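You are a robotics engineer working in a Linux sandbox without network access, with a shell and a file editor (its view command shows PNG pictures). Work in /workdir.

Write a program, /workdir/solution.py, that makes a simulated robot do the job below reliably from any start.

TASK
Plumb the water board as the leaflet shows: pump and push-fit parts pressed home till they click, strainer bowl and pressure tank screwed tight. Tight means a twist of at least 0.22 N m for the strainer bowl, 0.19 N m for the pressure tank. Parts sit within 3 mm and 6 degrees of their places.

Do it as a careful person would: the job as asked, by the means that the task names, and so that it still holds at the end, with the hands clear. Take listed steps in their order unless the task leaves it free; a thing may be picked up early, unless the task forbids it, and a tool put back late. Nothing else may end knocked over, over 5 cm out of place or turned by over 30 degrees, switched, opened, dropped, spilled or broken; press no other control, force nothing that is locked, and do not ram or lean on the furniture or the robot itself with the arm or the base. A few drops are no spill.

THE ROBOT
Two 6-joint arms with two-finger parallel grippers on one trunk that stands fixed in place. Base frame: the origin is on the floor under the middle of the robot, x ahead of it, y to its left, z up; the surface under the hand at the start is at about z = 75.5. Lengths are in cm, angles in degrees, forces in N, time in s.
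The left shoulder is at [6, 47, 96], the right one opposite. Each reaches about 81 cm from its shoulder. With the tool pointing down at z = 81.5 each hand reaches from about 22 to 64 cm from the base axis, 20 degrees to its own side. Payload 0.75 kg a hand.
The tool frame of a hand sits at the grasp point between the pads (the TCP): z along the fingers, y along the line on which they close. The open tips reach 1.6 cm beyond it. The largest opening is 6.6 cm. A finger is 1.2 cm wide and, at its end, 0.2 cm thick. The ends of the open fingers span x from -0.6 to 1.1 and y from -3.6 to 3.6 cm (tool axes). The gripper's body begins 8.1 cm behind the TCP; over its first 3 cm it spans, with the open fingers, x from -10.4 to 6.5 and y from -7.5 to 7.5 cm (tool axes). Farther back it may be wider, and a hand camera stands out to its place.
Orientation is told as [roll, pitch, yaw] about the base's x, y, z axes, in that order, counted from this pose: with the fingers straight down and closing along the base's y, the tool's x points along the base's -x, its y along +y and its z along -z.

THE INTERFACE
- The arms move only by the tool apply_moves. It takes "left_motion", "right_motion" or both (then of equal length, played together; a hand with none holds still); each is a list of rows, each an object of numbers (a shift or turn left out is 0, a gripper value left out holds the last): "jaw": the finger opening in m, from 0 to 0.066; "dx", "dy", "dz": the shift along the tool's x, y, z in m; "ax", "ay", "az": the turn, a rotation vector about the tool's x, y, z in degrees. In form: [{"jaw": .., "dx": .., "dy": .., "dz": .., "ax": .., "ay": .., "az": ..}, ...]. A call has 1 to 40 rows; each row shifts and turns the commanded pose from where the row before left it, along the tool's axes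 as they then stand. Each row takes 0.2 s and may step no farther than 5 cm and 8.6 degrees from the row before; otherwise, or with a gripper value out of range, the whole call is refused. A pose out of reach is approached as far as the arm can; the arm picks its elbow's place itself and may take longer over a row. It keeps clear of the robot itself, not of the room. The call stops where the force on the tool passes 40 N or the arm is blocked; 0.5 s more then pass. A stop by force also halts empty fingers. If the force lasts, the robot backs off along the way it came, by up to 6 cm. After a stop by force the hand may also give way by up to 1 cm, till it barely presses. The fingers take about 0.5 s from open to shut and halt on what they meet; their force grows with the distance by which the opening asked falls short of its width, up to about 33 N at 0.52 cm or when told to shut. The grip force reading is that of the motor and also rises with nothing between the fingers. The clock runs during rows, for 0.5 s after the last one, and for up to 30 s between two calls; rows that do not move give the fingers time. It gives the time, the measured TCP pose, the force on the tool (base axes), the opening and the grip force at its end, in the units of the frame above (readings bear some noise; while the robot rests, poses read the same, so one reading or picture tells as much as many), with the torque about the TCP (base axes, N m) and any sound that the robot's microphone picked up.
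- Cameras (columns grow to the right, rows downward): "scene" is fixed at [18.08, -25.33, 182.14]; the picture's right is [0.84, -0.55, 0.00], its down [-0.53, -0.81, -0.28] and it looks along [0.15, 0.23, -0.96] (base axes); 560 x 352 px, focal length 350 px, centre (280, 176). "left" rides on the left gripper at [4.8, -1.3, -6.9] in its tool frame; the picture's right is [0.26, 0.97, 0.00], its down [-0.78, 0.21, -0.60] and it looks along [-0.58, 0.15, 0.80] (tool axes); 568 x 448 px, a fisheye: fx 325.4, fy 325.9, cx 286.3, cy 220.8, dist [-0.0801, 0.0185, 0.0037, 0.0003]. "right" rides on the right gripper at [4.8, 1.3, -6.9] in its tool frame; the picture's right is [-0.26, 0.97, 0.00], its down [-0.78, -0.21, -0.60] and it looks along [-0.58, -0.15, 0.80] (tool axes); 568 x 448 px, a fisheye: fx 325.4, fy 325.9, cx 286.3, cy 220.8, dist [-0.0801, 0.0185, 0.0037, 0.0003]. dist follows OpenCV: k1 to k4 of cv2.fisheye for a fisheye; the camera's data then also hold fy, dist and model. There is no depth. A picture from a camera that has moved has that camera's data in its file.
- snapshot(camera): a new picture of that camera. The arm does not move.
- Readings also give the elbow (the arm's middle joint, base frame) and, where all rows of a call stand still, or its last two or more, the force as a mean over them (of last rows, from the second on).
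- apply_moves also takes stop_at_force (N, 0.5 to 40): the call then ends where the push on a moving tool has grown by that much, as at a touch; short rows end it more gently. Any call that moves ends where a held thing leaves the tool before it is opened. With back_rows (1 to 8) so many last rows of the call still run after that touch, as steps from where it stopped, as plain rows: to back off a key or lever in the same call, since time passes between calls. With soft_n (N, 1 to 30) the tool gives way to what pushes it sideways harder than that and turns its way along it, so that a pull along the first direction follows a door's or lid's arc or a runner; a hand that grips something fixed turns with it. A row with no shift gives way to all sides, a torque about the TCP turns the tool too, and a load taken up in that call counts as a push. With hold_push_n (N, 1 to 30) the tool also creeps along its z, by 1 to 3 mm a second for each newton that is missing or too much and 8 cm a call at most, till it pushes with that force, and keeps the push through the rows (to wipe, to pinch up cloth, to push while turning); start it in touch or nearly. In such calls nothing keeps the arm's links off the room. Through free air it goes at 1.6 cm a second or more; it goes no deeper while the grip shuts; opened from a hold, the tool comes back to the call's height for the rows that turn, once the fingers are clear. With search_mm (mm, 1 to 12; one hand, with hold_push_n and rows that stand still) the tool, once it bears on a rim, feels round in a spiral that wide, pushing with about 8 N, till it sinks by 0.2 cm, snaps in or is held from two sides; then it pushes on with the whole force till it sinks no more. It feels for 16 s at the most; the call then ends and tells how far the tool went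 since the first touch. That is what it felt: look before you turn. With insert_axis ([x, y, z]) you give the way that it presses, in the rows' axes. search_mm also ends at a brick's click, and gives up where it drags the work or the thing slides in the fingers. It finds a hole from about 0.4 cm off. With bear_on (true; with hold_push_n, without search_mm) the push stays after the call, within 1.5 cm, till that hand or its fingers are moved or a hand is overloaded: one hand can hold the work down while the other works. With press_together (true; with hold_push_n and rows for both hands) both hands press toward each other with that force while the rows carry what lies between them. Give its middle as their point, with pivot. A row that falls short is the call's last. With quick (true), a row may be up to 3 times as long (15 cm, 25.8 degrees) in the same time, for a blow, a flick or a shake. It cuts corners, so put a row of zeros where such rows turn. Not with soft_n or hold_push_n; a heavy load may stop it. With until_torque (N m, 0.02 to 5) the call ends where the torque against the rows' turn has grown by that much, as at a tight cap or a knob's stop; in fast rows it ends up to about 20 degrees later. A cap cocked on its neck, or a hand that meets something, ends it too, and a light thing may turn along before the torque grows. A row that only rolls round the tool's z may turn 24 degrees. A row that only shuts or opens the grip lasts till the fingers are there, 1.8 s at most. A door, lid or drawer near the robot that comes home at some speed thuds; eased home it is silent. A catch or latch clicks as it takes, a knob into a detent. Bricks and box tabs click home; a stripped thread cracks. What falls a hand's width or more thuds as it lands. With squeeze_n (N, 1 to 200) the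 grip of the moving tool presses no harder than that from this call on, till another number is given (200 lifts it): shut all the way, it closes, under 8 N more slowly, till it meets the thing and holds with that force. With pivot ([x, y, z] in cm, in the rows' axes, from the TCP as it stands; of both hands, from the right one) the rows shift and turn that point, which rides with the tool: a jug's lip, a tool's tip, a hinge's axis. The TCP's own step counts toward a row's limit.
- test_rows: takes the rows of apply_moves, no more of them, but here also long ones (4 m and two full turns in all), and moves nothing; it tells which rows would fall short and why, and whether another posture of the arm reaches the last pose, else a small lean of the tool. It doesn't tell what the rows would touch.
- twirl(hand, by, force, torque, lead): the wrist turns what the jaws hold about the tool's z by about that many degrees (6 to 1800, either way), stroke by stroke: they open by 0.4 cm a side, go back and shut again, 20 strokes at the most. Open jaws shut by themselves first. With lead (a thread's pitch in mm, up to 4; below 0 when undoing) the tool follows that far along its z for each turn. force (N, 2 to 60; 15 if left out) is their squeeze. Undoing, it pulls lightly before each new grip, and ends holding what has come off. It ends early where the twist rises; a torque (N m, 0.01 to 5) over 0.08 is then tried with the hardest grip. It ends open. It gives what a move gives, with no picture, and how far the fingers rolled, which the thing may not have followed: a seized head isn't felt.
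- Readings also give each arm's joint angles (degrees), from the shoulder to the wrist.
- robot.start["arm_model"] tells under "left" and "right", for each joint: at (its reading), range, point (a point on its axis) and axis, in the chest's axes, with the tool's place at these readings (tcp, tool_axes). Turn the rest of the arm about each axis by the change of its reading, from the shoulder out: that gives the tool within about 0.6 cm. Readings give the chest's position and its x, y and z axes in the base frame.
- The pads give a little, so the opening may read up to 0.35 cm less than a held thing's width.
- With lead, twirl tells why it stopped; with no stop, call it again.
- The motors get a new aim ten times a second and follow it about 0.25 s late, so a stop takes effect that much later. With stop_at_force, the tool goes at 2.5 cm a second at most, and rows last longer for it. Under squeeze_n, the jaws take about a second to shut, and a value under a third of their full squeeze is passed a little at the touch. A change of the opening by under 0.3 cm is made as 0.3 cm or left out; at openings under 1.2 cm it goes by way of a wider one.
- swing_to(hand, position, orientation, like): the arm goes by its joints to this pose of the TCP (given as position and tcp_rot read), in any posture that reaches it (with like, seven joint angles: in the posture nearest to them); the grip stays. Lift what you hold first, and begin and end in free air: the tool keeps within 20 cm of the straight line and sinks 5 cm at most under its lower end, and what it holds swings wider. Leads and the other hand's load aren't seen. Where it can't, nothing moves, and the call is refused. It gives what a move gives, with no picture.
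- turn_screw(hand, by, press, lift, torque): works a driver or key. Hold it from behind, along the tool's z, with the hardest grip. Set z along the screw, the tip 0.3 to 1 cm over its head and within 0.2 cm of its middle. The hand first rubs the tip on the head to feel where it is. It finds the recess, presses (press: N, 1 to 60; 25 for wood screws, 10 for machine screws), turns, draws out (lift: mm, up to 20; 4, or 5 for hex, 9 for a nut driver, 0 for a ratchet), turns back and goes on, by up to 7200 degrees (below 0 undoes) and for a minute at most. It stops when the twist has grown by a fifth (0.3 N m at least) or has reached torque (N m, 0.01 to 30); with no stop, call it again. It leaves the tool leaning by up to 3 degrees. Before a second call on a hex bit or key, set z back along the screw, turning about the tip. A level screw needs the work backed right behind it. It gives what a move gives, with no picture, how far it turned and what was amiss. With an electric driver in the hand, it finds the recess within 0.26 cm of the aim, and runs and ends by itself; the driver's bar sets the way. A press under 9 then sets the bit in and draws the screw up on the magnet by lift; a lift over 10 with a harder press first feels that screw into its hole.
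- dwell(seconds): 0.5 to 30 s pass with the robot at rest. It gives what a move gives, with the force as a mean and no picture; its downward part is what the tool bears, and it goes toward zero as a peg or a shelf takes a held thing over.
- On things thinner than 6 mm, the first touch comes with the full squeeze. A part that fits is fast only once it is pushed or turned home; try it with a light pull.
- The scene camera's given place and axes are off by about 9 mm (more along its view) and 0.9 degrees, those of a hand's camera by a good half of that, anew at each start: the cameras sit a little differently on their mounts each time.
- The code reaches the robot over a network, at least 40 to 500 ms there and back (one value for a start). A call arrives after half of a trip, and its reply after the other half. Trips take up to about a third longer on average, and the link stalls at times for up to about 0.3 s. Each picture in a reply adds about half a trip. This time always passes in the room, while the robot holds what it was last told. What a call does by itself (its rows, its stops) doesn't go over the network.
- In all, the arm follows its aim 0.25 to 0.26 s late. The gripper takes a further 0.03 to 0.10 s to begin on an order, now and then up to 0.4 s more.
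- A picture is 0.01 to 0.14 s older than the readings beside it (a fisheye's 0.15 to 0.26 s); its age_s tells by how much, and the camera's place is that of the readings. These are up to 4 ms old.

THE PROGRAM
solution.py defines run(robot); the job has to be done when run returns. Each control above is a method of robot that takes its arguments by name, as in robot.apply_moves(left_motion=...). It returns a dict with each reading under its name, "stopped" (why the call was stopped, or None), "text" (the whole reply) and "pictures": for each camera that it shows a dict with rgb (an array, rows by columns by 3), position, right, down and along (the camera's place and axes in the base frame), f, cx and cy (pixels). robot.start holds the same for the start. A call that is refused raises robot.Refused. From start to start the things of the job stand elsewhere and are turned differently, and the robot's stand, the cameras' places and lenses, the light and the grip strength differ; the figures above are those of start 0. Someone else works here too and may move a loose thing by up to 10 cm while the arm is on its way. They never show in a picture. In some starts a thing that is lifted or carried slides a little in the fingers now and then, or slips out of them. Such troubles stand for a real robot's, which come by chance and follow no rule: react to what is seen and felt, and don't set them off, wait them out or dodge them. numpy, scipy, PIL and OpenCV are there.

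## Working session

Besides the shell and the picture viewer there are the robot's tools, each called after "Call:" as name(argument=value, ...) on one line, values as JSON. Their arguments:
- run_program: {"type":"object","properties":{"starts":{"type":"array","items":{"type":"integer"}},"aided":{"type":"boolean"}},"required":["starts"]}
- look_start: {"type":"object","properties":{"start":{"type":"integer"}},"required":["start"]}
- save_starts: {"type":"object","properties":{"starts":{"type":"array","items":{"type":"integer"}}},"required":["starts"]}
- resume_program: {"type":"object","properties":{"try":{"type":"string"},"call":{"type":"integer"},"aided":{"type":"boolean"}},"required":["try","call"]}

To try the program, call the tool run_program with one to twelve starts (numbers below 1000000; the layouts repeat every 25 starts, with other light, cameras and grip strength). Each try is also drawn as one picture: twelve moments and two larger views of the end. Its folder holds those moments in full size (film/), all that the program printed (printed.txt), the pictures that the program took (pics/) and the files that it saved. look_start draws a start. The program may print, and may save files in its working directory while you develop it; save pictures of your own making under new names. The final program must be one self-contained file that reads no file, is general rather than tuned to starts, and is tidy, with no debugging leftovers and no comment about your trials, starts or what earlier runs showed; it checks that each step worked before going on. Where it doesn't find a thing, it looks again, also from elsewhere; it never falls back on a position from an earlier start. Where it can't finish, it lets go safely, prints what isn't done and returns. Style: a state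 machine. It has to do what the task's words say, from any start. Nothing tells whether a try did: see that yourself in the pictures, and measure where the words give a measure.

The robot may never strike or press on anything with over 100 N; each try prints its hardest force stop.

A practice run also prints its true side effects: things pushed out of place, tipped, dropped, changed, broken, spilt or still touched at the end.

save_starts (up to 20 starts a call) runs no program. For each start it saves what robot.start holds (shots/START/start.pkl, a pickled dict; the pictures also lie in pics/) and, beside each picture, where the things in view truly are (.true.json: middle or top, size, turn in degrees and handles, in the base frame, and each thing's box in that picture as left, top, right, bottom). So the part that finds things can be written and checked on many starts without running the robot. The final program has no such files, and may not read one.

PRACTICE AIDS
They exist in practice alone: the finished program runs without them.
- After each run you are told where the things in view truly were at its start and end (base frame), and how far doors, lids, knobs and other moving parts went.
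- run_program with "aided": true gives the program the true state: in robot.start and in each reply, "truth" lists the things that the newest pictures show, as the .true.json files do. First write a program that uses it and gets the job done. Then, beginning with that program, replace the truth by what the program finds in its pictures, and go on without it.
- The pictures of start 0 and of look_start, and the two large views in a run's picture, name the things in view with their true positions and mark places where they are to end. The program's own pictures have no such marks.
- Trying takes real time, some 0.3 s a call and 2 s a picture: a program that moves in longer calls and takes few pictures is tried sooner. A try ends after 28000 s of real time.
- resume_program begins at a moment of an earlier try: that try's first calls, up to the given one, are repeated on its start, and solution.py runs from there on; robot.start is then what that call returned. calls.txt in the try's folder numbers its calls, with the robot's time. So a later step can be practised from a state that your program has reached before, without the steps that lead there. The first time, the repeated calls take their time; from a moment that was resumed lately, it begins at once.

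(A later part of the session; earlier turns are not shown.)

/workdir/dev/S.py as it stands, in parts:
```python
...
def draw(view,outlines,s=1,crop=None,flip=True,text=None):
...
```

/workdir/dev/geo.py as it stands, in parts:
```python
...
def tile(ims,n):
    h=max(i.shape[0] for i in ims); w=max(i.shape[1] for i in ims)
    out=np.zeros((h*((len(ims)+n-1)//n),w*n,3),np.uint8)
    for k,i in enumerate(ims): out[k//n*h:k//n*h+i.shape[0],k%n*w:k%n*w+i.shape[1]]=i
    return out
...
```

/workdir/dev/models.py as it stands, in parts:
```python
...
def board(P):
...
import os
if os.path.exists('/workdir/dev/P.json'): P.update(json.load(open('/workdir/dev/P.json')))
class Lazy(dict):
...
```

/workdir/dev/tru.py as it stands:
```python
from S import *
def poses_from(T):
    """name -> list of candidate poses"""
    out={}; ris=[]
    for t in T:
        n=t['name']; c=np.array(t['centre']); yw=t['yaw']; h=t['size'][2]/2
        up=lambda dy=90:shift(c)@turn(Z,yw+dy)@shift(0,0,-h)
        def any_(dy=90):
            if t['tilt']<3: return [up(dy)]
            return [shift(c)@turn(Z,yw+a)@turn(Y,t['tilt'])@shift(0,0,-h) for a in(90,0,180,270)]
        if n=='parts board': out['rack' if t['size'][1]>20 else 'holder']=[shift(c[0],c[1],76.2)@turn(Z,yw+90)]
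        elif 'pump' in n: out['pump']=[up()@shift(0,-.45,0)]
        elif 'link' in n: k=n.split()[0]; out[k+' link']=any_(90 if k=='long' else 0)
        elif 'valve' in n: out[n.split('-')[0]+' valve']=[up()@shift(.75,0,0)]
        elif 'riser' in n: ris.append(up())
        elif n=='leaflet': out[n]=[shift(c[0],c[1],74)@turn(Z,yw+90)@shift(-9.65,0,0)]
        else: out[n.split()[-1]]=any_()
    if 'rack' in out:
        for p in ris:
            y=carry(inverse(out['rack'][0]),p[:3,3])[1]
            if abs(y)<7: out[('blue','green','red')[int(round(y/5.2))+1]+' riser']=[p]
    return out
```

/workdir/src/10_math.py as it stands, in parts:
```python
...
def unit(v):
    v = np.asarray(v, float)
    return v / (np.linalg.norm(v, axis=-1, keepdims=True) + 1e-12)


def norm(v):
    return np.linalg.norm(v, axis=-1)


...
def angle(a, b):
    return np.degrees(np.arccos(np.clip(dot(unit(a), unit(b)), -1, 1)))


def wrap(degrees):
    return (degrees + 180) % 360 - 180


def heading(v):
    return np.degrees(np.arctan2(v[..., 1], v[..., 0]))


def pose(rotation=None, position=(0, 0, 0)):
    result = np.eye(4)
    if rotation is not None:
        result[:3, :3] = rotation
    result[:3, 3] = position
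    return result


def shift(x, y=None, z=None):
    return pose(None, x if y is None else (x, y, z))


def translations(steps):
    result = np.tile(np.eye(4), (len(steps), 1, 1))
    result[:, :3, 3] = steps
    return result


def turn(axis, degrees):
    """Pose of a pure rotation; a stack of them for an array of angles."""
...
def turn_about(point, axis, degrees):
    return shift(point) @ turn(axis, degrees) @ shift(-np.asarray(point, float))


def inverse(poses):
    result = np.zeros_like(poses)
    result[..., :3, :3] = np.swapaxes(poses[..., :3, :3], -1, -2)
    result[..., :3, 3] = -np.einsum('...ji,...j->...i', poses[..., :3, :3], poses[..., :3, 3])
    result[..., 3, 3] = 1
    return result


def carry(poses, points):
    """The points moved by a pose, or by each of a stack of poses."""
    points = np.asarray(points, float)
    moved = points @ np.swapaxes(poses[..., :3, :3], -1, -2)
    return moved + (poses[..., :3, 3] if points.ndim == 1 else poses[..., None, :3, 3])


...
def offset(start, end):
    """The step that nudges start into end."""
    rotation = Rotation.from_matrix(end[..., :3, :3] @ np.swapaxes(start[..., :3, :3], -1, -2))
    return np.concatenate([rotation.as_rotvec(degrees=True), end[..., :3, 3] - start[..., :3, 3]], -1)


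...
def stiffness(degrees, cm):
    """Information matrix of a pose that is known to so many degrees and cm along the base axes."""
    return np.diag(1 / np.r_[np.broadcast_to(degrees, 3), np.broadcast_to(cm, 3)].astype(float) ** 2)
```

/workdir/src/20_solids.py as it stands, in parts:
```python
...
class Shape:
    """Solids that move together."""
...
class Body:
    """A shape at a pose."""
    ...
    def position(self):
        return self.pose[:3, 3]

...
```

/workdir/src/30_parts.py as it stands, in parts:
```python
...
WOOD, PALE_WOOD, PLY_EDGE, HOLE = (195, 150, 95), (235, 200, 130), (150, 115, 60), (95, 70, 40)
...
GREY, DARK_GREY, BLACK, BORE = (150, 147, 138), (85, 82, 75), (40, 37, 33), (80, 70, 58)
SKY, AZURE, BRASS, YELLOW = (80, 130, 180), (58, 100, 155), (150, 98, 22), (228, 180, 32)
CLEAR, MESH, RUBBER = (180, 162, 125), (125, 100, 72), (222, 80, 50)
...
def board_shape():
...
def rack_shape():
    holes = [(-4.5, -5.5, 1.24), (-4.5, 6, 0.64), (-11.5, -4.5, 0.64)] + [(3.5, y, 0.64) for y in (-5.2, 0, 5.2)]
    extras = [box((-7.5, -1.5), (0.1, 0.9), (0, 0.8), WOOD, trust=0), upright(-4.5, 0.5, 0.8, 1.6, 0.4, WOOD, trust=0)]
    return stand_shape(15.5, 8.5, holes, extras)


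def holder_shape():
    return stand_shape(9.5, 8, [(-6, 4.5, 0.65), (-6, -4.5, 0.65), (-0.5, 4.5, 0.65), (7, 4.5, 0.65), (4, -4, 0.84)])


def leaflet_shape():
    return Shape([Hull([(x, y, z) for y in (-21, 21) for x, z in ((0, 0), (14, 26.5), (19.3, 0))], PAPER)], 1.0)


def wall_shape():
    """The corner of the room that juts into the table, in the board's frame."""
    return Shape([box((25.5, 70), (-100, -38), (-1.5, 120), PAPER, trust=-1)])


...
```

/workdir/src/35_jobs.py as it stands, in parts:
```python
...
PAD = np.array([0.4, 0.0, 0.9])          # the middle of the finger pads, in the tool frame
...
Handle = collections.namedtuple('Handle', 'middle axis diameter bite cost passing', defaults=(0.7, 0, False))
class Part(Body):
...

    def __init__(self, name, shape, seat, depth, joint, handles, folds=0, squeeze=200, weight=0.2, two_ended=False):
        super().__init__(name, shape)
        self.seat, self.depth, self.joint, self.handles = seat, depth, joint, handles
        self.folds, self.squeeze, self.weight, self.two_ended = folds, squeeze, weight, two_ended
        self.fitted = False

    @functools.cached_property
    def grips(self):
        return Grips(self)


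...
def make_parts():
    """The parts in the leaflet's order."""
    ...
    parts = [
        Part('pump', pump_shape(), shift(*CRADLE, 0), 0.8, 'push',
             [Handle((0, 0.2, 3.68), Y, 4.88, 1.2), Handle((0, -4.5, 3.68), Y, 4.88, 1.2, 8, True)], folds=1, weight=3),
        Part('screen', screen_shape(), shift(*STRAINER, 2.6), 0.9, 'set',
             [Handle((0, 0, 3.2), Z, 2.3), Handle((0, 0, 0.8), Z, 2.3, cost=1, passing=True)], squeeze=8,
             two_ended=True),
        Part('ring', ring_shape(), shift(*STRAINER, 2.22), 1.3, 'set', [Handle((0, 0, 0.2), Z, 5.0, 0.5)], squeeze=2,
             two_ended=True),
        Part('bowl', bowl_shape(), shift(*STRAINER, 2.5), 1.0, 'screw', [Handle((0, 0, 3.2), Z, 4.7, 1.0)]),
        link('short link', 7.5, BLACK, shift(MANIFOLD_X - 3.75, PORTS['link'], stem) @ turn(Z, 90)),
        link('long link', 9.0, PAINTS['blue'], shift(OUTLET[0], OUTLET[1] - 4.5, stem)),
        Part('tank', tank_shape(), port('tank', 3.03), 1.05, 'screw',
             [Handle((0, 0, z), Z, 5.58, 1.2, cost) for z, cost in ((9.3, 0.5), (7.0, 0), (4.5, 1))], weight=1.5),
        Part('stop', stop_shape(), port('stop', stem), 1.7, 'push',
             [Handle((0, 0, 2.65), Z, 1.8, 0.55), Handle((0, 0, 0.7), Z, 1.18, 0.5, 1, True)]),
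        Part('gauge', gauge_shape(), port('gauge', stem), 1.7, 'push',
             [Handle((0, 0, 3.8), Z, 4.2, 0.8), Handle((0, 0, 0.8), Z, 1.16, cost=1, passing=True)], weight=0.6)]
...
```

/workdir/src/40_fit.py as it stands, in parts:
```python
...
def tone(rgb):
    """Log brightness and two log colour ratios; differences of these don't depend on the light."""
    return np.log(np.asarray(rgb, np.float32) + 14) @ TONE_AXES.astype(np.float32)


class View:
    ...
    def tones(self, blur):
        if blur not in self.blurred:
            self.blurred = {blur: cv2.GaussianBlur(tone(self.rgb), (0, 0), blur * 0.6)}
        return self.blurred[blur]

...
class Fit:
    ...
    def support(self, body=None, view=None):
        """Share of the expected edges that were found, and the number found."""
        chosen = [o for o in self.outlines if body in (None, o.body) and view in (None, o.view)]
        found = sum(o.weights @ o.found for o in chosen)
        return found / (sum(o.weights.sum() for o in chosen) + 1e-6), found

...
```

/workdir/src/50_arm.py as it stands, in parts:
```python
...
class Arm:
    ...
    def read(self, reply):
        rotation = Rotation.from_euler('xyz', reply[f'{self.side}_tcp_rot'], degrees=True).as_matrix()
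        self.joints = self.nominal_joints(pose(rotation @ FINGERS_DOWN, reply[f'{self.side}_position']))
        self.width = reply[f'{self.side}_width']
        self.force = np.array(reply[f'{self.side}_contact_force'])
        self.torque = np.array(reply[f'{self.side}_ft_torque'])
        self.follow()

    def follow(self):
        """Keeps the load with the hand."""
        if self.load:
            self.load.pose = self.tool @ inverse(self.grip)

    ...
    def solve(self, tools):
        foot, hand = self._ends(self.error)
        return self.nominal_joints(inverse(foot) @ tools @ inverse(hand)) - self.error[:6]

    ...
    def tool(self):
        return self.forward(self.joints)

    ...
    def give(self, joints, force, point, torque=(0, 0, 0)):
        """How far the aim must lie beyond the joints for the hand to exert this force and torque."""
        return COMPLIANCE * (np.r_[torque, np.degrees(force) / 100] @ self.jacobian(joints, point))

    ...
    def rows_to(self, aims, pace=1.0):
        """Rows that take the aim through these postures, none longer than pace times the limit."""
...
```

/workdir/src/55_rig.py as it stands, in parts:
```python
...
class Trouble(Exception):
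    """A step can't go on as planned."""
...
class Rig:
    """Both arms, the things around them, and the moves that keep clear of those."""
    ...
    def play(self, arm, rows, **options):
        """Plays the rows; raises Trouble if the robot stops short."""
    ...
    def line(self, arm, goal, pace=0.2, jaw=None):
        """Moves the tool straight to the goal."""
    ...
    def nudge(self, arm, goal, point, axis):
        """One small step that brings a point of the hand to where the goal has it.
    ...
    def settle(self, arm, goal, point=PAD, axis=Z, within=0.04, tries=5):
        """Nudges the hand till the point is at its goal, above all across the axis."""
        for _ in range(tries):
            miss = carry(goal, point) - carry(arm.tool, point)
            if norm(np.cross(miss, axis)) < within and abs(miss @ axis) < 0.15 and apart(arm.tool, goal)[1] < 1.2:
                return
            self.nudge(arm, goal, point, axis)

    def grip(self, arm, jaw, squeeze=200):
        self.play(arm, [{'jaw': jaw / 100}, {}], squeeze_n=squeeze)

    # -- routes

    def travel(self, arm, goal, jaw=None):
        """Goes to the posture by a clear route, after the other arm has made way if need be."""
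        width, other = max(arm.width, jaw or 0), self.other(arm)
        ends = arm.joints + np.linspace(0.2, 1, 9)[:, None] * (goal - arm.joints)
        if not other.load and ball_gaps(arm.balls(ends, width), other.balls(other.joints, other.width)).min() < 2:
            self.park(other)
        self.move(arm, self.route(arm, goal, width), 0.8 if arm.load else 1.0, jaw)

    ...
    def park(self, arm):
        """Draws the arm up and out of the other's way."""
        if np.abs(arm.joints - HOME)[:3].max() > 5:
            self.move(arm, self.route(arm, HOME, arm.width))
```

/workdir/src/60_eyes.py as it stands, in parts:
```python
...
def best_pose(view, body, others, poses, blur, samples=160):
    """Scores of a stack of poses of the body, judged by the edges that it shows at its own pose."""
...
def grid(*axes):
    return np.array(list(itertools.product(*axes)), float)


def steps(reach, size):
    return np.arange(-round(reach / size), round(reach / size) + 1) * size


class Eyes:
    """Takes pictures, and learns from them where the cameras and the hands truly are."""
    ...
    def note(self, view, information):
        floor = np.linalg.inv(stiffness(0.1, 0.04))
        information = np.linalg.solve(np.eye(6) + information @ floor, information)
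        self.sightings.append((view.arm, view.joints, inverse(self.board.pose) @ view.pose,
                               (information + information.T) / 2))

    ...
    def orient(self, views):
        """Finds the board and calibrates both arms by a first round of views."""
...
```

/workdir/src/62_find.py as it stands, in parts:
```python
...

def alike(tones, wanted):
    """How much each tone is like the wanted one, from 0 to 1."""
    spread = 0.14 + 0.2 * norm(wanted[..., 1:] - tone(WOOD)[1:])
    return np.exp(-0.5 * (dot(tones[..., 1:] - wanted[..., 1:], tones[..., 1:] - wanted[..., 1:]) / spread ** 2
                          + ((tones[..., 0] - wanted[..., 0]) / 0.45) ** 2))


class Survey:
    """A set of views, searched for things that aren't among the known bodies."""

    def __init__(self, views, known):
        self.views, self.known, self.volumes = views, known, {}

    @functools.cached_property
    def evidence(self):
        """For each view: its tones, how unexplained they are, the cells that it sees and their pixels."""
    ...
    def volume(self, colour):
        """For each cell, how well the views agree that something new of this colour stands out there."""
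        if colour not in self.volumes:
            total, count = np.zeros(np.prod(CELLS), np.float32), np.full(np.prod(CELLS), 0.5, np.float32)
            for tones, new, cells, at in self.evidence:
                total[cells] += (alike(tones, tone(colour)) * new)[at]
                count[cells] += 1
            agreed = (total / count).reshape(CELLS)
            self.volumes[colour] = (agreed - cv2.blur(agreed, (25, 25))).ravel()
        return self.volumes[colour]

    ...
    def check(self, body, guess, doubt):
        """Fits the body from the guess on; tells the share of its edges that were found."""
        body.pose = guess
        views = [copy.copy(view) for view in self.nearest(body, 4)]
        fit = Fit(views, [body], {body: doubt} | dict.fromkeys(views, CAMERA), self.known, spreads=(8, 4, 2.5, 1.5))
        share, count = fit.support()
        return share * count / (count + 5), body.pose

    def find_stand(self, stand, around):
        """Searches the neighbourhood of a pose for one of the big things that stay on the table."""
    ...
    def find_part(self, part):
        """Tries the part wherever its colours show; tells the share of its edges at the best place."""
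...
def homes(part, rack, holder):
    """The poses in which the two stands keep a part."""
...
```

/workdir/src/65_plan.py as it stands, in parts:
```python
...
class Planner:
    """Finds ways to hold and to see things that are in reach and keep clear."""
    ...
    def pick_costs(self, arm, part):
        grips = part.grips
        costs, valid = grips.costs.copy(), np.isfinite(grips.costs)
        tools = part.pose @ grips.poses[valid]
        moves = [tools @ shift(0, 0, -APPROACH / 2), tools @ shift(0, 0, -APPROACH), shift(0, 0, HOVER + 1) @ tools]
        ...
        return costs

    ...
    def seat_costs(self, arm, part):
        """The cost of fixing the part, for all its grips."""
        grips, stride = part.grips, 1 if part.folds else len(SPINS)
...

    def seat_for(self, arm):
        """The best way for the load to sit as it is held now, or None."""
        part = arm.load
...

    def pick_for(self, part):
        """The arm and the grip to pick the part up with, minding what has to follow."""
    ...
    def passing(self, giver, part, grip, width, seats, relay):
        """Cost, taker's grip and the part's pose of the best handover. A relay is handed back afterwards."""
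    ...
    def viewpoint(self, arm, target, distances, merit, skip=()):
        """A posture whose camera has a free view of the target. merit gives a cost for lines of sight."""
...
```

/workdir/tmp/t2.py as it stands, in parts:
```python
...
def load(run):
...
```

```bash
cd /workdir; python3 - <<'E'
f='src/30_parts.py'; s=open(f).read()
s=s.replace("(228, 180, 32)","(230, 195, 60)")
open(f,'w').write(s)
f='src/62_find.py'; s=open(f).read()
a=s.index("def alike"); b=s.index("class Survey")
s=s[:a]+'''def alike(tones, wanted, paler=1.0, richer=1.0):
    """How much each tone is like the wanted one, or a paler or richer shade of it, from 0 to 1."""
    hues, hue = tones[..., 1:], wanted[..., 1:]
    miss = hues - hue * np.clip(dot(hues, hue) / (dot(hue, hue) + 1e-6), paler, richer)[..., None]
    spread = 0.14 + 0.15 * norm(hue - tone(WOOD)[1:])
    return np.exp(-0.5 * (dot(miss, miss) / spread ** 2 + ((tones[..., 0] - wanted[..., 0]) / 0.45) ** 2))


'''+s[b:]
s=s.replace("alike(tones, tone(colour)) * new","alike(tones, tone(colour), 0.7, 1.5) * new")
open(f,'w').write(s)
E
(python3 tmp/t3.py 'range(6)' > tmp/o1 &  python3 tmp/t3.py 'range(6,12)' > tmp/o2; wait); cat tmp/o1 tmp/o2
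cat > tmp/p1.py <<'E'
import sys; sys.path.insert(0,'dev')
from S import *
def scene(s):
    rig,e,V,T=pickle.load(open(f'tmp/sv{s}.pkl','rb')); b=e.board; F=pickle.load(open(f'tmp/fd{s}.pkl','rb'))
    for p in PARTS: p.pose=F.get(p.name)
    rig.bodies=[b,Body('wall',wall_shape(),b.pose),Body('rack',rack_shape(),F['rack']),Body('holder',holder_shape(),F['holder']),Body('leaflet',leaflet_shape(),F['leaflet'])]+PARTS
    return rig,e,Planner(rig,b)
PARTS=make_parts()
if __name__=='__main__':
  t=time.process_time()
  for p in PARTS: p.grips
  print('grips %.1f'%(time.process_time()-t))
  for s in eval(sys.argv[1]):
    rig,e,pl=scene(s); out=[]; t=time.process_time()
    for p in PARTS:
        try:
            arm,i=pl.pick_for(p); g=p.grips.poses[i]; c=pl.pick_costs(arm,p)[i]; sc=pl.seat_costs(arm,p)[i]
            o=f'{p.name[:7]}:{arm.side[0]} {c:.0f}'
            if np.isfinite(sc) and sc<25: o+=f'+{sc:.0f}/{angle(g[:3,2],-Z):.0f}'
            else:
                seats={a:pl.seat_costs(a,p) for a in rig.arms}
                h=pl.passing(arm,p,g,p.grips.widths[i],seats,False)
                o+=f'+{sc:.0f} H{h[0]:.0f}'+(f'/{angle(p.grips.poses[h[1]][:3,2],-Z):.0f}' if h[1] is not None else '')
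            out.append(o)
        except Trouble as x: out.append(f'{p.name} FAIL')
        p.pose=e.board.pose@p.seat
    print(s,e.board.position[:2].round(),'t%.0f'%(time.process_time()-t),' | '.join(out))
E
python3 tmp/p1.py '[0,3]'
```

```text
0 t 2.7 10.3 0:bowl 0.47(0.00) 0.27
1 t 3.1 11.6 0:bowl 0.52(0.00) 0.45
2 t 3.0 10.4 0:bowl 0.50(0.00) 0.29 | 1:pump 0.68(0.54) 0.28
3 t 3.1 11.2 
4 t 3.2 11.6 0:bowl 0.40(0.00) 0.56
5 t 3.0 11.7 0:blue ri 0.60(0.00) 0.57 | 0:bowl 0.49(0.00) 0.57
6 t 2.7 17.6 0:green r 0.54(0.00) 0.57 | 0:blue ri 0.54(0.00) 0.68 | 0:bowl 0.27(0.00) 0.52 | 1:pump 0.59(0.41) 0.75 | 1:stop 0.43(0.37) 0.53 | 2:pump 0.59(0.41) 0.75 | 2:stop 0.43(0.37) 0.53
7 t 3.0 14.8 
8 t 3.0 10.6 
9 t 3.2 12.3 
10 t 3.0 12.3 1:stop 0.77(0.63) 0.34
11 t 3.1 11.5 0:bowl 0.59(0.00) 0.36
grips 2.4
0 [43. -0.] t9 pump:r 2+2/0 | screen:l 2+1/0 | ring:l 4+4/0 | bowl:l 1+3/0 | short l:r 2+2/14 | long li:r 2+2/10 | tank:r 7+20/100 | stop FAIL | gauge:l 1+4/30 | green r:l 2+2/10 | red ris:l 1+2/0 | blue ri:l 1+1/0 | green v:l 1+1/10 | red val:l 1+1/10 | blue va:l 1+1/10
3 [ 48. -15.] t7 pump:r 2+1/0 | screen FAIL | ring:l 4+4/10 | bowl:l 1+3/0 | short l:r 1+1/0 | long li:r 6+8/80 | tank:r 8+19/100 | stop:l 5+inf H17/10 | gauge:r 1+2/10 | green r:l 3+6/50 | red ris:l 3+3/40 | blue ri:l 2+2/30 | green v:l 4+4/50 | red val:l 4+3/40 | blue va:l 2+2/30
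```

```bash
cd /workdir; python3 - <<'E'
f='src/10_math.py'; s=open(f).read()
s+='''

def tied(body, hinge, degrees, cm):
    """The same for a body that can turn and shift by so much about and along the axes of a hinge pose."""
    matrix = np.kron(np.eye(2), hinge[:3, :3].T)
    matrix[3:, :3] = hinge[:3, :3].T @ np.radians(np.cross(np.eye(3), hinge[:3, 3] - body.position)).T
    return matrix.T @ stiffness(degrees, cm) @ matrix
'''
open(f,'w').write(s)
f='src/60_eyes.py'; s=open(f).read()
s+='''
    def anchor(self, view):
        """Places a close view by the board; tells whether enough of the board showed."""
        start = view.pose
        fit = Fit([view], [self.board], {view: stiffness(0.6, 0.3)}, self.rig.bodies, spreads=(12, 6, 3, 1.5))
        share, count = fit.support()
        trace('anchor', fit=fit, step=offset(start, view.pose))
        if share < 0.5 or count < 25:
            self.place(view)
            return False
        self.place(view, view.pose)
        self.note(view, fit.seen)
        return True

    def spot(self, part, views, options, doubt):
        """Fits the part from the best of these optional poses on; tells the share of its edges that were found."""
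        start, others = part.pose, [body for body in self.rig.bodies if body is not part]
        misses = norm(carry(options, part.shape.marks) - carry(start, part.shape.marks)).mean(1)
        scores = sum(best_pose(view, part, [*others, *view.hand], options, 4, 100) for view in views) / len(views)
        part.pose = options[(scores - 0.03 * misses).argmax()]
        fit = Fit(views, [part], {part: doubt}, others, spreads=(8, 4, 2.5, 1.5), anchors={part: start})
        share, count = fit.support()
        trace('spot', fit=fit, step=offset(start, part.pose))
        return share * count / (count + 5)

    def spot_standing(self, part, view, reach):
        """Corrects the pose of a part that is at rest within reach of where it is believed to be."""
        middle = part.middle
        yaws = steps(12 * reach, 6) if part.folds or abs(part.pose[2, 2]) < 0.95 else [0]
        options = np.concatenate([translations(grid(steps(reach, reach / 8), steps(reach, reach / 8), [0]))
                                  @ turn_about(middle, Z, yaw) @ part.pose for yaw in yaws])
        return self.spot(part, [view], options, tied(part, shift(middle), (1.5, 1.5, 10), (reach, reach, 0.2)))

    def spot_held(self, arm, views, hand, reach):
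        """Corrects the grip by which the arm holds its load. hand is where the tool truly is."""
        part, pads = arm.load, hand @ shift(PAD)
        part.pose = hand @ inverse(arm.grip)
        slides = translations(grid(steps(reach, reach / 5), [0], steps(reach, reach / 5)))
        options = np.concatenate([pads @ slides @ turn(Y, swing) @ inverse(pads) @ part.pose for swing in steps(20 * reach, 4)])
        share = self.spot(part, views, options, tied(part, pads, (2, 3 + 8 * reach, 2), (0.4 * reach, 0.1, 0.4 * reach)))
        if share > part.faint:
            arm.grip = inverse(part.pose) @ hand
        arm.follow()
        return share
'''
open(f,'w').write(s)
f='src/35_jobs.py'; s=open(f).read()
s=s.replace("weight=0.2, two_ended=False):","weight=0.2, two_ended=False,\n                 faint=0.4):").replace("        self.fitted = False\n","        self.faint, self.fitted = faint, False\n")
s=s.replace("[Handle((0, 0, 3.2), Z, 4.7, 1.0)])","[Handle((0, 0, 3.2), Z, 4.7, 1.0)], faint=0.2)")
open(f,'w').write(s)
f='src/55_rig.py'; s=open(f).read()
s=s.replace("""    # -- routes
""",'''    def bear(self, arm, goal, force, point, pace=0.12):
        """Aims at the goal, and so far beyond it that the point of the hand pushes down with the force."""
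        posture = arm.solve(goal)
        push = arm.give(posture, -force * Z, carry(goal, point))
        wanted = posture - arm.joints + push
        arm.slip = np.where(np.abs(wanted) > 0.05, np.sign(wanted), arm.slip)
        self.play(arm, arm.rows_to([posture + arm.lag(posture, arm.slip) + push], pace) + [{}])

    # -- routes
''')
open(f,'w').write(s)
E
cat > src/05_trace.py <<'E'
def trace(*words, **things):
    pass
E
cat > src/70_job.py <<'E'
# ---------------------------------------------------------------- the job

# Where each camera looks in the survey: x, y to its own side, tilt, heading and roll.
SURVEY = [(44, 2, 10, 0, 0), (31, 14, 0, 0, -30), (44, 22, 30, 45, 70), (29, 33, 0, 0, 0), (29, 52, 0, 0, 30),
          (49, 42, 0, 0, 0), (66, 33, 15, 0, 0), (64, 12, 30, -25, -45), (57, -2, 32, 5, 10)]


class Lost(Trouble):
    """The part isn't where it was believed to be."""


class Job:
    """The state machine. Each state is a method that returns the next one."""

    def __init__(self, robot):
        self.rig = Rig(robot)
        self.eyes = Eyes(self.rig)
        self.board = self.eyes.board
        self.planner = Planner(self.rig, self.board)
        self.parts = make_parts()
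        self.part = self.arm = self.seat = None

    # -- finding everything

    def look_round(self):
        views = []
        for arm in (self.rig.right, self.rig.left):
            views.append(self.eyes.view(arm))
            for x, y, tilt, swing, roll in SURVEY:
                target = np.array([x, -arm.sign * y, RACK_TOP])
                look = (turn(Z, heading(target - arm.shoulder) + arm.sign * swing) @ turn(Y, -tilt)
                        @ pose(FINGERS_DOWN) @ turn(Z, arm.sign * roll))
                self.rig.travel(arm, arm.solve(shift(target) @ look @ shift(-arm.mount[:3, 3] - 30 * SIGHT)), OPEN)
                views.append(self.eyes.view(arm))
            self.rig.park(arm)
        return views

    def survey(self):
        self.rig.bodies = [Body('unseen', Shape([box((22, 95), (-75, 75), (TABLE, 88.5), WOOD)]), np.eye(4))]
        views = self.look_round()
        self.rig.bodies = known = []
        self.eyes.orient(views)
        known += [self.board, Body('wall', wall_shape(), self.board.pose)]
        rack, holder = Body('rack', rack_shape()), Body('holder', holder_shape())
        survey = Survey(views, known)
        for stand, x, y, z in ((rack, 0, 32, RACK_TOP), (holder, 11, -34, RACK_TOP),
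                               (Body('leaflet', leaflet_shape()), 24, 0, TABLE)):
            survey.find_stand(stand, shift(*(self.board.position[:2] + (x, y)), z))
            known.append(stand)
        for part in self.parts:
            if any(survey.check(part, home, stiffness((2, 2, 10), 0.3))[0] > part.faint for home in homes(part, rack, holder)):
                known.append(part)
        for sure in (0.25, 0):
            survey = Survey(views, known)
            for part in sorted(self.parts, key=lambda part: -part.shape.reach):
                if part not in known and survey.find_part(part) > part.faint + sure:
                    known.append(part)
        for part in self.parts:
            if part not in known:
                part.pose = None
                known.append(part)
        return self.choose

    def choose(self):
        self.part = next((part for part in self.parts if not part.fitted), None)
        return self.part and self.pick

    # -- getting hold of a part

    def take(self, arm, index):
        """Closes the hand on the part with one of its grips, looking twice on the way."""
        part, rig, giver = self.part, self.rig, self.rig.other(arm)
        grip, width, opening = part.grips.poses[index], part.grips.widths[index], part.grips.openings[index]
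        rig.travel(arm, arm.solve(part.pose @ grip @ shift(0, 0, -APPROACH)), opening)
        for back, reach in ((3, 1.4), (0, 0.5)):
            view = self.eyes.view(arm)
            if giver.load:
                options = translations(grid(*3 * [steps(reach / 2, reach / 6)])) @ part.pose
                share = self.eyes.spot(part, [view], options, tied(part, shift(part.middle), 2, reach / 3))
                giver.grip = inverse(part.pose) @ giver.tool
            else:
                share = self.eyes.spot_standing(part, view, reach)
            if share < part.faint:
                raise Lost(f'the {part.name} is not in its place')
            rig.line(arm, part.pose @ grip @ shift(0, 0, -back), 0.12 if back else 0.08)
        rig.settle(arm, part.pose @ grip, axis=arm.tool[:3, 2], within=0.08)
        miss = carry(inverse(part.pose @ grip) @ arm.tool, PAD) - PAD
        rig.grip(arm, 0, part.squeeze)
        trace('gripped', miss=miss, width=arm.width, wanted=width)
        if not width - 0.7 < arm.width < width + 0.4:
            raise Lost(f'the fingers missed the {part.name}')
        giver.load, arm.load, arm.grip, arm.span = None, part, grip @ shift(miss * (1, 0, 1)), width
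        self.arm = arm

    def let_go(self, arm):
        """Opens the fingers a little and draws the hand back."""
        arm.load = None
        self.rig.grip(arm, min(max(arm.span, arm.width) + 0.9, OPEN))
        self.rig.line(arm, arm.tool @ shift(0, 0, -APPROACH / 2), 0.12)

    def pick(self):
        if self.part.pose is None:
            raise Lost(f'the {self.part.name} has not been seen')
        arm, index = self.planner.pick_for(self.part)
        self.take(arm, index)
        self.rig.line(arm, shift(0, 0, HOVER + 1) @ arm.tool, 0.08)
        return self.inspect

    def inspect(self):
        """Looks how the part lies in the hand, and decides which hand is to fix it."""
        arm = self.arm
        view = self.eyes.view(arm)
        self.eyes.spot_held(arm, [view], arm.tool, 0.6)
        self.seat = self.planner.seat_for(arm)
        return self.hand_over if self.seat is None else self.align

    def hand_over(self):
        giver, taker, part = self.arm, self.rig.other(self.arm), self.part
        seats = {arm: self.planner.seat_costs(arm, part) for arm in self.rig.arms}
        cost, index, place = min((self.planner.passing(giver, part, giver.grip, giver.span, seats, relay)
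                                  for relay in (False, True)), key=lambda option: option[0])
        if index is None:
            raise Trouble(f'the {part.name} cannot be handed over')
        self.rig.travel(giver, giver.solve(place @ giver.grip))
        self.eyes.spot_held(giver, [self.eyes.view(giver)], giver.tool, 0.6)
        self.take(taker, index)
        self.let_go(giver)
        self.rig.line(giver, giver.tool @ shift(0, 0, -APPROACH / 2))
        return self.inspect

    # -- fixing it

    def height(self):
        """How far the part is above its seat."""
        return self.part.position[2] - self.seat[2, 3]

    def over(self, height):
        """The tool's pose with the part so far above its seat."""
        return shift(0, 0, height) @ self.seat @ self.arm.grip

    def measure(self, reach, both=True):
        """Finds the held part's pose against the board."""
        arm, other = self.arm, self.rig.other(self.arm)
        views = [self.eyes.view(arm)] + ([self.eyes.view(other)] if both else [])
        anchored = [self.eyes.anchor(view) for view in views]
        hand = views[0].pose @ inverse(arm.mount)
        arm.grip = arm.grip @ inverse(arm.bias)
        share = self.eyes.spot_held(arm, [view for view, good in zip(views, anchored) if good or view is views[0]], hand, reach)
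        arm.bias = inverse(hand) @ arm.tool
        arm.grip = arm.grip @ arm.bias
        arm.follow()
        return share

    def align(self):
        arm, other, part, rig = self.arm, self.rig.other(self.arm), self.part, self.rig
        rig.travel(arm, arm.solve(self.over(part.depth + HOVER)))
        mouth = self.seat[:3, 3] + (part.depth + 0.5) * Z
        own = unit(mouth - carry(self.over(part.depth + 1), arm.mount[:3, 3]))
        rig.travel(other, self.planner.viewpoint(
            other, mouth, (14, 18, 23, 29, 36),
            lambda sights: norm(sights) / 6 + 5 * (unit(sights) @ own) ** 2 + 6 * unit(sights)[:, 2] ** 2, [part]), OPEN)
        arm.bias = np.eye(4)
        for height, reach in ((1.2, 0.8), (0.5, 0.3)):
            self.measure(reach)
            rig.line(arm, self.over(part.depth + height), 0.08)
            rig.settle(arm, self.over(part.depth + height), carry(inverse(arm.grip), (0, 0, 0)))
        return self.enter
E
cat > dev/wrap.py <<'E'
"""dev wrapper: logging, pictures, checkpoints"""
import S
from S import *
from tru import poses_from
class Rec:
    def __init__(s,robot,n=0):
        s._r=robot; s.start=robot.start; s.Refused=robot.Refused; s.n=n; s.last=robot.start; s.truth=None; s.f=open('moves.txt','w')
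    def __getattr__(s,name):
        def f(**kw):
            r=getattr(s._r,name)(**kw); s.n+=1
            if name!='snapshot': s.last=r
            if r.get('truth'): s.truth=r['truth']
            if name!='snapshot':
                h='left' if 'left_motion' in kw else 'right'
                s.f.write(f"{s.n} {h} {len(kw.get(h+'_motion',[]))} t{r['time']} {r[h+'_position']} F{r[h+'_contact_force']} T{r[h+'_ft_torque']} w{r[h+'_width']} g{r[h+'_gripper_force']} {r['stopped']} "+str({k:v for k,v in r.items() if not k.startswith(('left_','right_','chest')) and k not in('text','time','pictures','stopped','truth')})+'\n'); s.f.flush()
            return r
        return f
LOG=[None]; JOB=[None]; NP=[0]
def fmt(v):
    if isinstance(v,(float,np.floating)): return f'{v:.2f}'
    if isinstance(v,np.ndarray): return '['+' '.join(f'{x:.2f}' for x in v.ravel())+']'
    return str(v)
def trace(*words,**k):
    job=JOB[0]; fit=k.pop('fit',None)
    if fit is not None:
        sh,c=fit.support(); k=dict(share=sh,n=int(c),**k); NP[0]+=1; k['pic']=NP[0]
        vs=list(dict.fromkeys(o.view for o in fit.outlines))
        if vs: os.makedirs('fits',exist_ok=True); cv2.imwrite(f'fits/{NP[0]:03d}.jpg',tile([draw(v,fit.outlines,1.5,text=f'{NP[0]} {v.arm.side} {words[0]} {fit.support(view=v)[0]:.2f}') for v in vs],len(vs))[...,::-1].copy())
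    LOG[0].write(f'{job.rig.robot.n:4d} '+' '.join(map(fmt,words))+' '+' '.join(f'{a}={fmt(b)}' for a,b in k.items())+'\n'); LOG[0].flush()
S.trace=trace
def dump(job,state):
    r=job.rig.robot; job.rig.robot=None
    keep=[(p,p.__dict__.pop('grips',None)) for p in job.parts]
    os.makedirs('ck',exist_ok=True); pickle.dump((job,state),open(f'ck/{r.n}.pkl','wb'))
    job.rig.robot=r
    for p,g in keep:
        if g is not None: p.grips=g
def begin(robot,cls,ck=None):
    LOG[0]=open('log.txt','w')
    if ck is None: job=cls(Rec(robot)); state='survey'
    else:
        run,n=ck; job,state=pickle.load(open(f'/workdir/runs/{run}/ck/{n}.pkl','rb')); job.__class__=cls; job.rig.robot=Rec(robot,n)
        for p,q in zip(job.parts,make_parts()):
            for a,v in q.__dict__.items():
                if a not in('pose','fitted','attempts'): setattr(p,a,v)
        job.board.shape=board_shape()
    JOB[0]=job
    return job,state
def enter(job,state):
    dump(job,state.__name__); trace('==',state.__name__,job.part and job.part.name,t=float(job.rig.robot.last['time']),cpu=time.process_time())
def truth_of(job,name):
    return [(t['centre'],t['tilt'],t['yaw']) for t in job.rig.robot.truth or [] if name in t['name']]
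E
cat > solution.py <<'E'
import sys; sys.path.insert(0,'/workdir/dev')
from wrap import *
import wrap
class J(Job):
    def enter(self):
        arm,part,rig=self.arm,self.part,self.rig; tip=carry(inverse(arm.grip),(0,0,0))
        def show(tag):
            trace(tag,h=self.height(),xy=part.position[:2]-self.seat[:2,3],tilt=offset(self.seat,part.pose)[:3],F=arm.force,w=arm.width,txt=rig.robot.last['text'][-120:].replace('\n',' ') if 'click' in rig.robot.last['text'] else '')
        show('start'); self.measure(0.3); show('measured')
        h=self.height()
        while h>0:
            h=max(h-.25,0); rig.nudge(arm,self.over(max(h,self.height()-.3)),tip,Z); show('step')
            if self.height()>h+.3: break
        self.measure(0.3); show('measured')
        if part.joint=='push':
            for F in (3,6,9,12,15,18,21,24,27,30):
                rig.bear(arm,self.over(max(self.height()-.2,0)),F,tip); show(f'F{F}')
                if 'click' in rig.robot.last['text']: print(rig.robot.last['text']); break
            self.measure(0.3); show('measured')
            rig.bear(arm,arm.tool,0,tip); show('relaxed')
        self.let_go(arm)
        v=self.eyes.view(arm); self.eyes.anchor(v); self.eyes.spot(part,[v],part.pose[None],stiffness(3,.3)); show('final'); trace(truth_of(self,part.name.split()[0]))
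        part.fitted=True
        return self.choose
def run(robot):
    job,state=begin(robot,J); state=getattr(job,state)
    for p in job.parts: p.fitted=p.name in('bowl','tank','stop')
    while state:
        wrap.enter(job,state); state=state()
E
sed -i 's/^from wrap import \*$/from wrap import */; s/^import wrap$/import wrap as W/; s/wrap\.enter/W.enter/' solution.py; python3 -c "import solution"
```

```text
(no output)
```

Call:
run_program(starts=[0], aided=true)

```text
start 0: the program crashed; ended at 0 s after 0 calls; force stops 0; side effects: none; picture: runs/012_start0/film.png
truly, at the start (base frame, cm): sealing ring middle [38.0, 33.0, 77.2], turned -90.0 degrees; strainer screen middle [46.2, 22.2, 76.0], turned -139.0 degrees; water pump middle [32.1, -33.2, 77.2], turned -70.0 degrees; strainer bowl middle [31.0, 36.5, 78.6], turned -90.0 degrees; long link pipe middle [49.1, -37.1, 77.0], turned -83.0 degrees; short link pipe middle [57.7, -31.5, 77.0], turned -83.0 degrees; pressure tank middle [64.8, -24.3, 76.8], turned -35.0 degrees; pressure gauge middle [39.3, 47.3, 76.4], turned -74.0 degrees; blanking stop middle [53.1, 48.1, 74.9], turned 56.0 degrees; riser pipe middle [46.0, 27.3, 77.5], turned -90.0 degrees; riser pipe middle [46.0, 37.7, 77.5], turned -90.0 degrees; riser pipe middle [46.0, 32.5, 77.5], turned -90.0 degrees; blue-handled stop valve middle [53.3, 32.5, 79.0], turned -90.0 degrees; red-handled stop valve middle [53.3, 27.3, 79.0], turned -90.0 degrees; green-handled stop valve middle [53.3, 37.7, 79.0], turned -90.0 degrees; parts board middle [42.5, 32.5, 75.9], turned -90.0 degrees
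truly, at the end (base frame, cm): sealing ring middle [38.0, 33.0, 77.2], turned -90.0 degrees; strainer screen middle [46.2, 22.2, 76.0], turned -139.0 degrees; water pump middle [32.1, -33.2, 77.2], turned -70.0 degrees; strainer bowl middle [31.0, 36.5, 78.6], turned -90.0 degrees; long link pipe middle [49.1, -37.1, 77.0], turned -83.0 degrees; short link pipe middle [57.7, -31.5, 77.0], turned -83.0 degrees; pressure tank middle [64.8, -24.3, 76.8], turned -35.0 degrees; pressure gauge middle [39.3, 47.3, 76.4], turned -74.0 degrees; blanking stop middle [53.1, 48.1, 74.9], turned 56.0 degrees; riser pipe middle [46.0, 27.3, 77.5], turned -90.0 degrees; riser pipe middle [46.0, 37.7, 77.5], turned -90.0 degrees; riser pipe middle [46.0, 32.5, 77.5], turned -90.0 degrees; blue-handled stop valve middle [53.3, 32.5, 79.0], turned -90.0 degrees; red-handled stop valve middle [53.3, 27.3, 79.0], turned -90.0 degrees; green-handled stop valve middle [53.3, 37.7, 79.0], turned -90.0 degrees; parts board middle [42.5, 32.5, 75.9], turned -90.0 degrees
Traceback (most recent call last):
  File "solution.py", line 29, in run
    W.enter(job,state); state=state()
    ~~~~~~~^^^^^^^^^^^
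  File "/workdir/dev/wrap.py", line 50, in enter
    dump(job,state.__name__); trace('==',state.__name__,job.part and job.part.name,t=float(job.rig.robot.last['time']),cpu=time.process_time())
    ~~~~^^^^^^^^^^^^^^^^^^^^
  File "/workdir/dev/wrap.py", line 34, in dump
    os.makedirs('ck',exist_ok=True); pickle.dump((job,state),open(f'ck/{r.n}.pkl','wb'))
                                     ~~~~~~~~~~~^^^^^^^^^^^^^^^^^^^^^^^^^^^^^^^^^^^^^^^^
_pickle.PicklingError: Can't pickle <class '<run_path>.J'>: import of module '<run_path>' failed
```

```bash
cd /workdir; mv solution.py dev/exp.py; cat > solution.py <<'E'
import sys; sys.path.insert(0,'/workdir/dev')
from exp import run
E
python3 -c "import solution"
```

```text
(no output)
```

Call:
run_program(starts=[0], aided=true)

```text
start 0: the program crashed; ended at 129 s after 84 calls; force stops 1, the hardest at 40 N; side effects: water pump is still touched; picture: runs/013_start0/film.png
truly, at the start (base frame, cm): sealing ring middle [38.0, 33.0, 77.2], turned -90.0 degrees; strainer screen middle [46.2, 22.2, 76.0], turned -139.0 degrees; water pump middle [32.1, -33.2, 77.2], turned -70.0 degrees; strainer bowl middle [31.0, 36.5, 78.6], turned -90.0 degrees; long link pipe middle [49.1, -37.1, 77.0], turned -83.0 degrees; short link pipe middle [57.7, -31.5, 77.0], turned -83.0 degrees; pressure tank middle [64.8, -24.3, 76.8], turned -35.0 degrees; pressure gauge middle [39.3, 47.3, 76.4], turned -74.0 degrees; blanking stop middle [53.1, 48.1, 74.9], turned 56.0 degrees; riser pipe middle [46.0, 27.3, 77.5], turned -90.0 degrees; riser pipe middle [46.0, 37.7, 77.5], turned -90.0 degrees; riser pipe middle [46.0, 32.5, 77.5], turned -90.0 degrees; blue-handled stop valve middle [53.3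, 32.5, 79.0], turned -90.0 degrees; red-handled stop valve middle [53.3, 27.3, 79.0], turned -90.0 degrees; green-handled stop valve middle [53.3, 37.7, 79.0], turned -90.0 degrees; parts board middle [42.5, 32.5, 75.9], turned -90.0 degrees
truly, at the end (base frame, cm): sealing ring middle [38.0, 33.0, 77.2], turned -90.0 degrees; strainer screen middle [46.2, 22.2, 76.0], turned -139.0 degrees; water pump middle [38.5, -3.0, 79.1], turned -90.0 degrees; strainer bowl middle [31.0, 36.5, 78.6], turned -90.0 degrees; long link pipe middle [49.1, -37.1, 77.0], turned -83.0 degrees; short link pipe middle [57.7, -31.5, 77.0], turned -83.0 degrees; pressure tank middle [64.8, -24.3, 76.8], turned -35.0 degrees; pressure gauge middle [39.3, 47.3, 76.4], turned -74.0 degrees; blanking stop middle [53.1, 48.1, 74.9], turned 56.0 degrees; blue-handled stop valve middle [53.3, 32.5, 79.0], turned -90.0 degrees; red-handled stop valve middle [53.3, 27.3, 79.0], turned -90.0 degrees; green-handled stop valve middle [53.3, 37.7, 79.0], turned -90.0 degrees; parts board middle [42.5, 32.5, 75.9], turned -90.0 degrees; parts board middle [55.0, -36.4, 75.1], turned -83.0 degrees; leaflet middle [77.4, -1.0, 87.3], turned -83.0 degrees
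Traceback (most recent call last):
  File "/workdir/dev/exp.py", line 29, in run
    W.enter(job,state); state=state()
                              ~~~~~^^
  File "/workdir/dev/exp.py", line 17, in enter
    rig.bear(arm,self.over(max(self.height()-.2,0)),F,tip); show(f'F{F}')
    ~~~~~~~~^^^^^^^^^^^^^^^^^^^^^^^^^^^^^^^^^^^^^^^^^^^^^^
  File "/workdir/src/55_rig.py", line 128, in bear
    self.play(arm, arm.rows_to([posture + arm.lag(posture, arm.slip) + push], pace) + [{}])
    ~~~~~~~~~^^^^^^^^^^^^^^^^^^^^^^^^^^^^^^^^^^^^^^^^^^^^^^^^^^^^^^^^^^^^^^^^^^^^^^^^^^^^^^
  File "/workdir/src/55_rig.py", line 61, in play
    raise Trouble(f"the {arm.side} arm {reply['stopped']}")
S.Trouble: the right arm stopped in row 3 (right hand): the force on the tool passed its limit at 40 N (the readings are from after the stop); the commanded pose is now the measured one
```

```bash
cd /workdir; cat runs/013_start0/log.txt | head -120
```

```text
   0 == survey None t=0.00 cpu=0.35
  40 == choose None t=44.80 cpu=24.58
  40 == pick pump t=44.80 cpu=24.59
  42 spot share=0.67 n=172 step=[-0.14 0.08 0.09 0.03 0.09 0.09] pic=1
  44 spot share=0.59 n=137 step=[-0.17 -0.17 -0.10 0.04 -0.02 0.00] pic=2
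  48 gripped miss=[-0.00 0.08 0.10] width=4.83 wanted=4.88
  49 == inspect pump t=85.80 cpu=25.34
  50 spot share=0.62 n=75 step=[-0.31 0.07 -0.05 0.08 -0.27 0.05] pic=3
  50 == align pump t=85.80 cpu=25.45
  54 anchor share=0.80 n=109 step=[0.15 -0.32 0.06 -0.08 -0.12 -0.06] pic=4
  54 anchor share=0.61 n=264 step=[-0.15 -0.44 0.08 -0.02 0.24 -0.13] pic=5
  54 spot share=0.61 n=106 step=[-0.02 0.34 0.17 -0.01 0.10 -0.07] pic=6
  62 anchor share=0.74 n=108 step=[0.04 -0.20 0.12 -0.07 -0.13 -0.08] pic=7
  62 anchor share=0.60 n=214 step=[-0.13 -0.47 0.09 -0.01 0.24 -0.14] pic=8
  62 spot share=0.55 n=147 step=[-0.18 -0.86 -0.20 0.07 0.03 -0.02] pic=9
  68 == enter pump t=112.40 cpu=26.65
  68 start h=1.24 xy=[-0.12 -0.13] tilt=[-0.71 0.54 -0.25] F=[-11.50 -16.20 -4.70] w=4.83 txt=
  70 anchor share=0.71 n=115 step=[0.03 -0.39 -0.02 -0.15 -0.10 -0.11] pic=10
  70 anchor share=0.54 n=202 step=[-0.18 -0.47 0.12 -0.01 0.24 -0.14] pic=11
  70 spot share=0.51 n=151 step=[0.25 -0.43 -0.12 0.03 -0.06 0.05] pic=12
  70 measured h=1.27 xy=[-0.06 0.03] tilt=[-0.61 -0.06 -0.53] F=[-11.50 -16.20 -4.70] w=4.83 txt=
  71 step h=1.24 xy=[0.18 0.08] tilt=[0.43 -0.19 -0.02] F=[1.20 2.70 -2.30] w=4.83 txt=
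  72 step h=1.03 xy=[0.02 -0.09] tilt=[-0.46 0.04 -0.02] F=[-8.10 -10.70 -2.50] w=4.83 txt=
  73 step h=0.86 xy=[0.00 -0.04] tilt=[-0.26 0.03 -0.01] F=[-6.10 -6.80 -1.30] w=4.83 txt=
  75 anchor share=0.75 n=123 step=[-0.23 -0.21 0.19 0.01 -0.15 -0.00] pic=13
  75 anchor share=0.53 n=192 step=[-0.08 -0.51 0.12 -0.02 0.24 -0.13] pic=14
  75 spot share=0.52 n=156 step=[-0.10 0.84 0.23 -0.07 0.02 -0.02] pic=15
  75 measured h=0.93 xy=[0.08 0.13] tilt=[-0.60 1.16 0.40] F=[-6.10 -6.80 -1.30] w=4.83 txt=
  76 F3 h=0.52 xy=[0.06 -0.03] tilt=[-0.19 -0.20 -0.18] F=[12.60 16.90 -4.10] w=4.80 txt=
  77 F6 h=0.46 xy=[0.05 -0.04] tilt=[0.10 -0.31 -0.18] F=[-8.90 -12.10 8.60] w=4.83 txt=
  78 F9 h=0.44 xy=[0.04 -0.05] tilt=[0.10 -0.31 -0.18] F=[2.00 1.80 14.50] w=4.83 txt=
  79 F12 h=0.43 xy=[0.05 -0.05] tilt=[0.21 -0.21 -0.18] F=[2.00 3.40 17.20] w=4.80 txt=
  80 F15 h=0.42 xy=[0.05 -0.04] tilt=[0.21 -0.21 -0.18] F=[-3.90 -6.80 21.20] w=4.80 txt=
  81 F18 h=0.39 xy=[0.06 -0.04] tilt=[0.21 -0.21 -0.18] F=[9.70 12.10 28.30] w=4.80 txt=
  82 F21 h=0.34 xy=[0.08 -0.03] tilt=[0.21 -0.21 -0.18] F=[8.60 10.30 31.10] w=4.80 txt=
  83 F24 h=0.31 xy=[0.08 -0.04] tilt=[0.21 -0.21 -0.18] F=[-1.10 -2.40 34.60] w=4.80 txt=
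```

```bash
cd /workdir; cat > tmp/f.py <<'E'
import sys,cv2,numpy as np
sys.path.insert(0,'dev'); from geo import tile
run=sys.argv[1]; sc=float(sys.argv[3]) if len(sys.argv)>3 else .6
ims=[]
for n in eval(sys.argv[2]):
    im=cv2.imread(f'runs/{run}/fits/{n:03d}.jpg')
    ims+=[cv2.resize(x,None,fx=sc,fy=sc,interpolation=cv2.INTER_AREA) for x in np.hsplit(im,im.shape[1]//852)]
cv2.imwrite('tmp/a.png',tile(ims,int(sys.argv[4]) if len(sys.argv)>4 else 3))
E
python3 tmp/f.py 013_start0 '[1,3,4,5,15]' .7; tail -12 runs/013_start0/moves.txt | cut -c1-200
```

```text
71 right 3 t114.2 [38.58, -2.11, 80.77] F[1.2, 2.7, -2.3] T[-0.34, 0.13, -0.03] w4.83 g33.1 None {"right joints allow a turn about the tool's z of": [210.0, -140.0]}
72 right 3 t115.4 [38.44, -2.22, 80.54] F[-8.1, -10.7, -2.5] T[0.08, 0.03, 0.01] w4.83 g33.0 None {"right joints allow a turn about the tool's z of": [210.0, -140.0]}
73 right 3 t116.6 [38.42, -2.18, 80.37] F[-6.1, -6.8, -1.3] T[-0.34, 0.12, 0.03] w4.83 g33.0 None {"right joints allow a turn about the tool's z of": [210.0, -140.0]}
76 right 4 t118.6 [38.35, -2.12, 79.98] F[12.6, 16.9, -4.1] T[-0.03, 0.3, 0.03] w4.8 g32.5 None {"right joints allow a turn about the tool's z of": [200.0, -140.0]}
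77 right 7 t120.6 [38.34, -2.15, 79.93] F[-8.9, -12.1, 8.6] T[0.23, 0.12, 0.1] w4.83 g32.6 None {"right joints allow a turn about the tool's z of": [200.0, -140.0]}
78 right 3 t121.8 [38.33, -2.16, 79.91] F[2.0, 1.8, 14.5] T[-0.37, 0.64, -0.01] w4.83 g33.2 None {"right joints allow a turn about the tool's z of": [200.0, -140.0]}
79 right 3 t123.0 [38.35, -2.17, 79.9] F[2.0, 3.4, 17.2] T[-0.45, -0.18, -0.05] w4.8 g32.9 None {"right joints allow a turn about the tool's z of": [200.0, -140.0]}
80 right 3 t124.1 [38.35, -2.16, 79.89] F[-3.9, -6.8, 21.2] T[0.44, -0.04, 0.03] w4.8 g32.7 None {"right joints allow a turn about the tool's z of": [200.0, -140.0]}
81 right 3 t125.3 [38.36, -2.16, 79.86] F[9.7, 12.1, 28.3] T[-0.39, 0.16, 0.05] w4.8 g32.7 None {"right joints allow a turn about the tool's z of": [200.0, -140.0]}
82 right 3 t126.5 [38.38, -2.15, 79.81] F[8.6, 10.3, 31.1] T[-0.29, 0.17, 0.05] w4.8 g32.5 None {"right joints allow a turn about the tool's z of": [200.0, -140.0]}
83 right 3 t127.7 [38.38, -2.16, 79.78] F[-1.1, -2.4, 34.6] T[-0.04, 0.05, 0.07] w4.8 g32.1 None {"right joints allow a turn about the tool's z of": [200.0, -140.0]}
84 right 3 t128.9 [38.36, -2.17, 79.8] F[-4.9, -5.1, 0.5] T[0.22, -0.38, 0.09] w4.77 g31.2 stopped in row 3 (right hand): the force on the tool passed its limit at 40 N (the readings are from after th
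```

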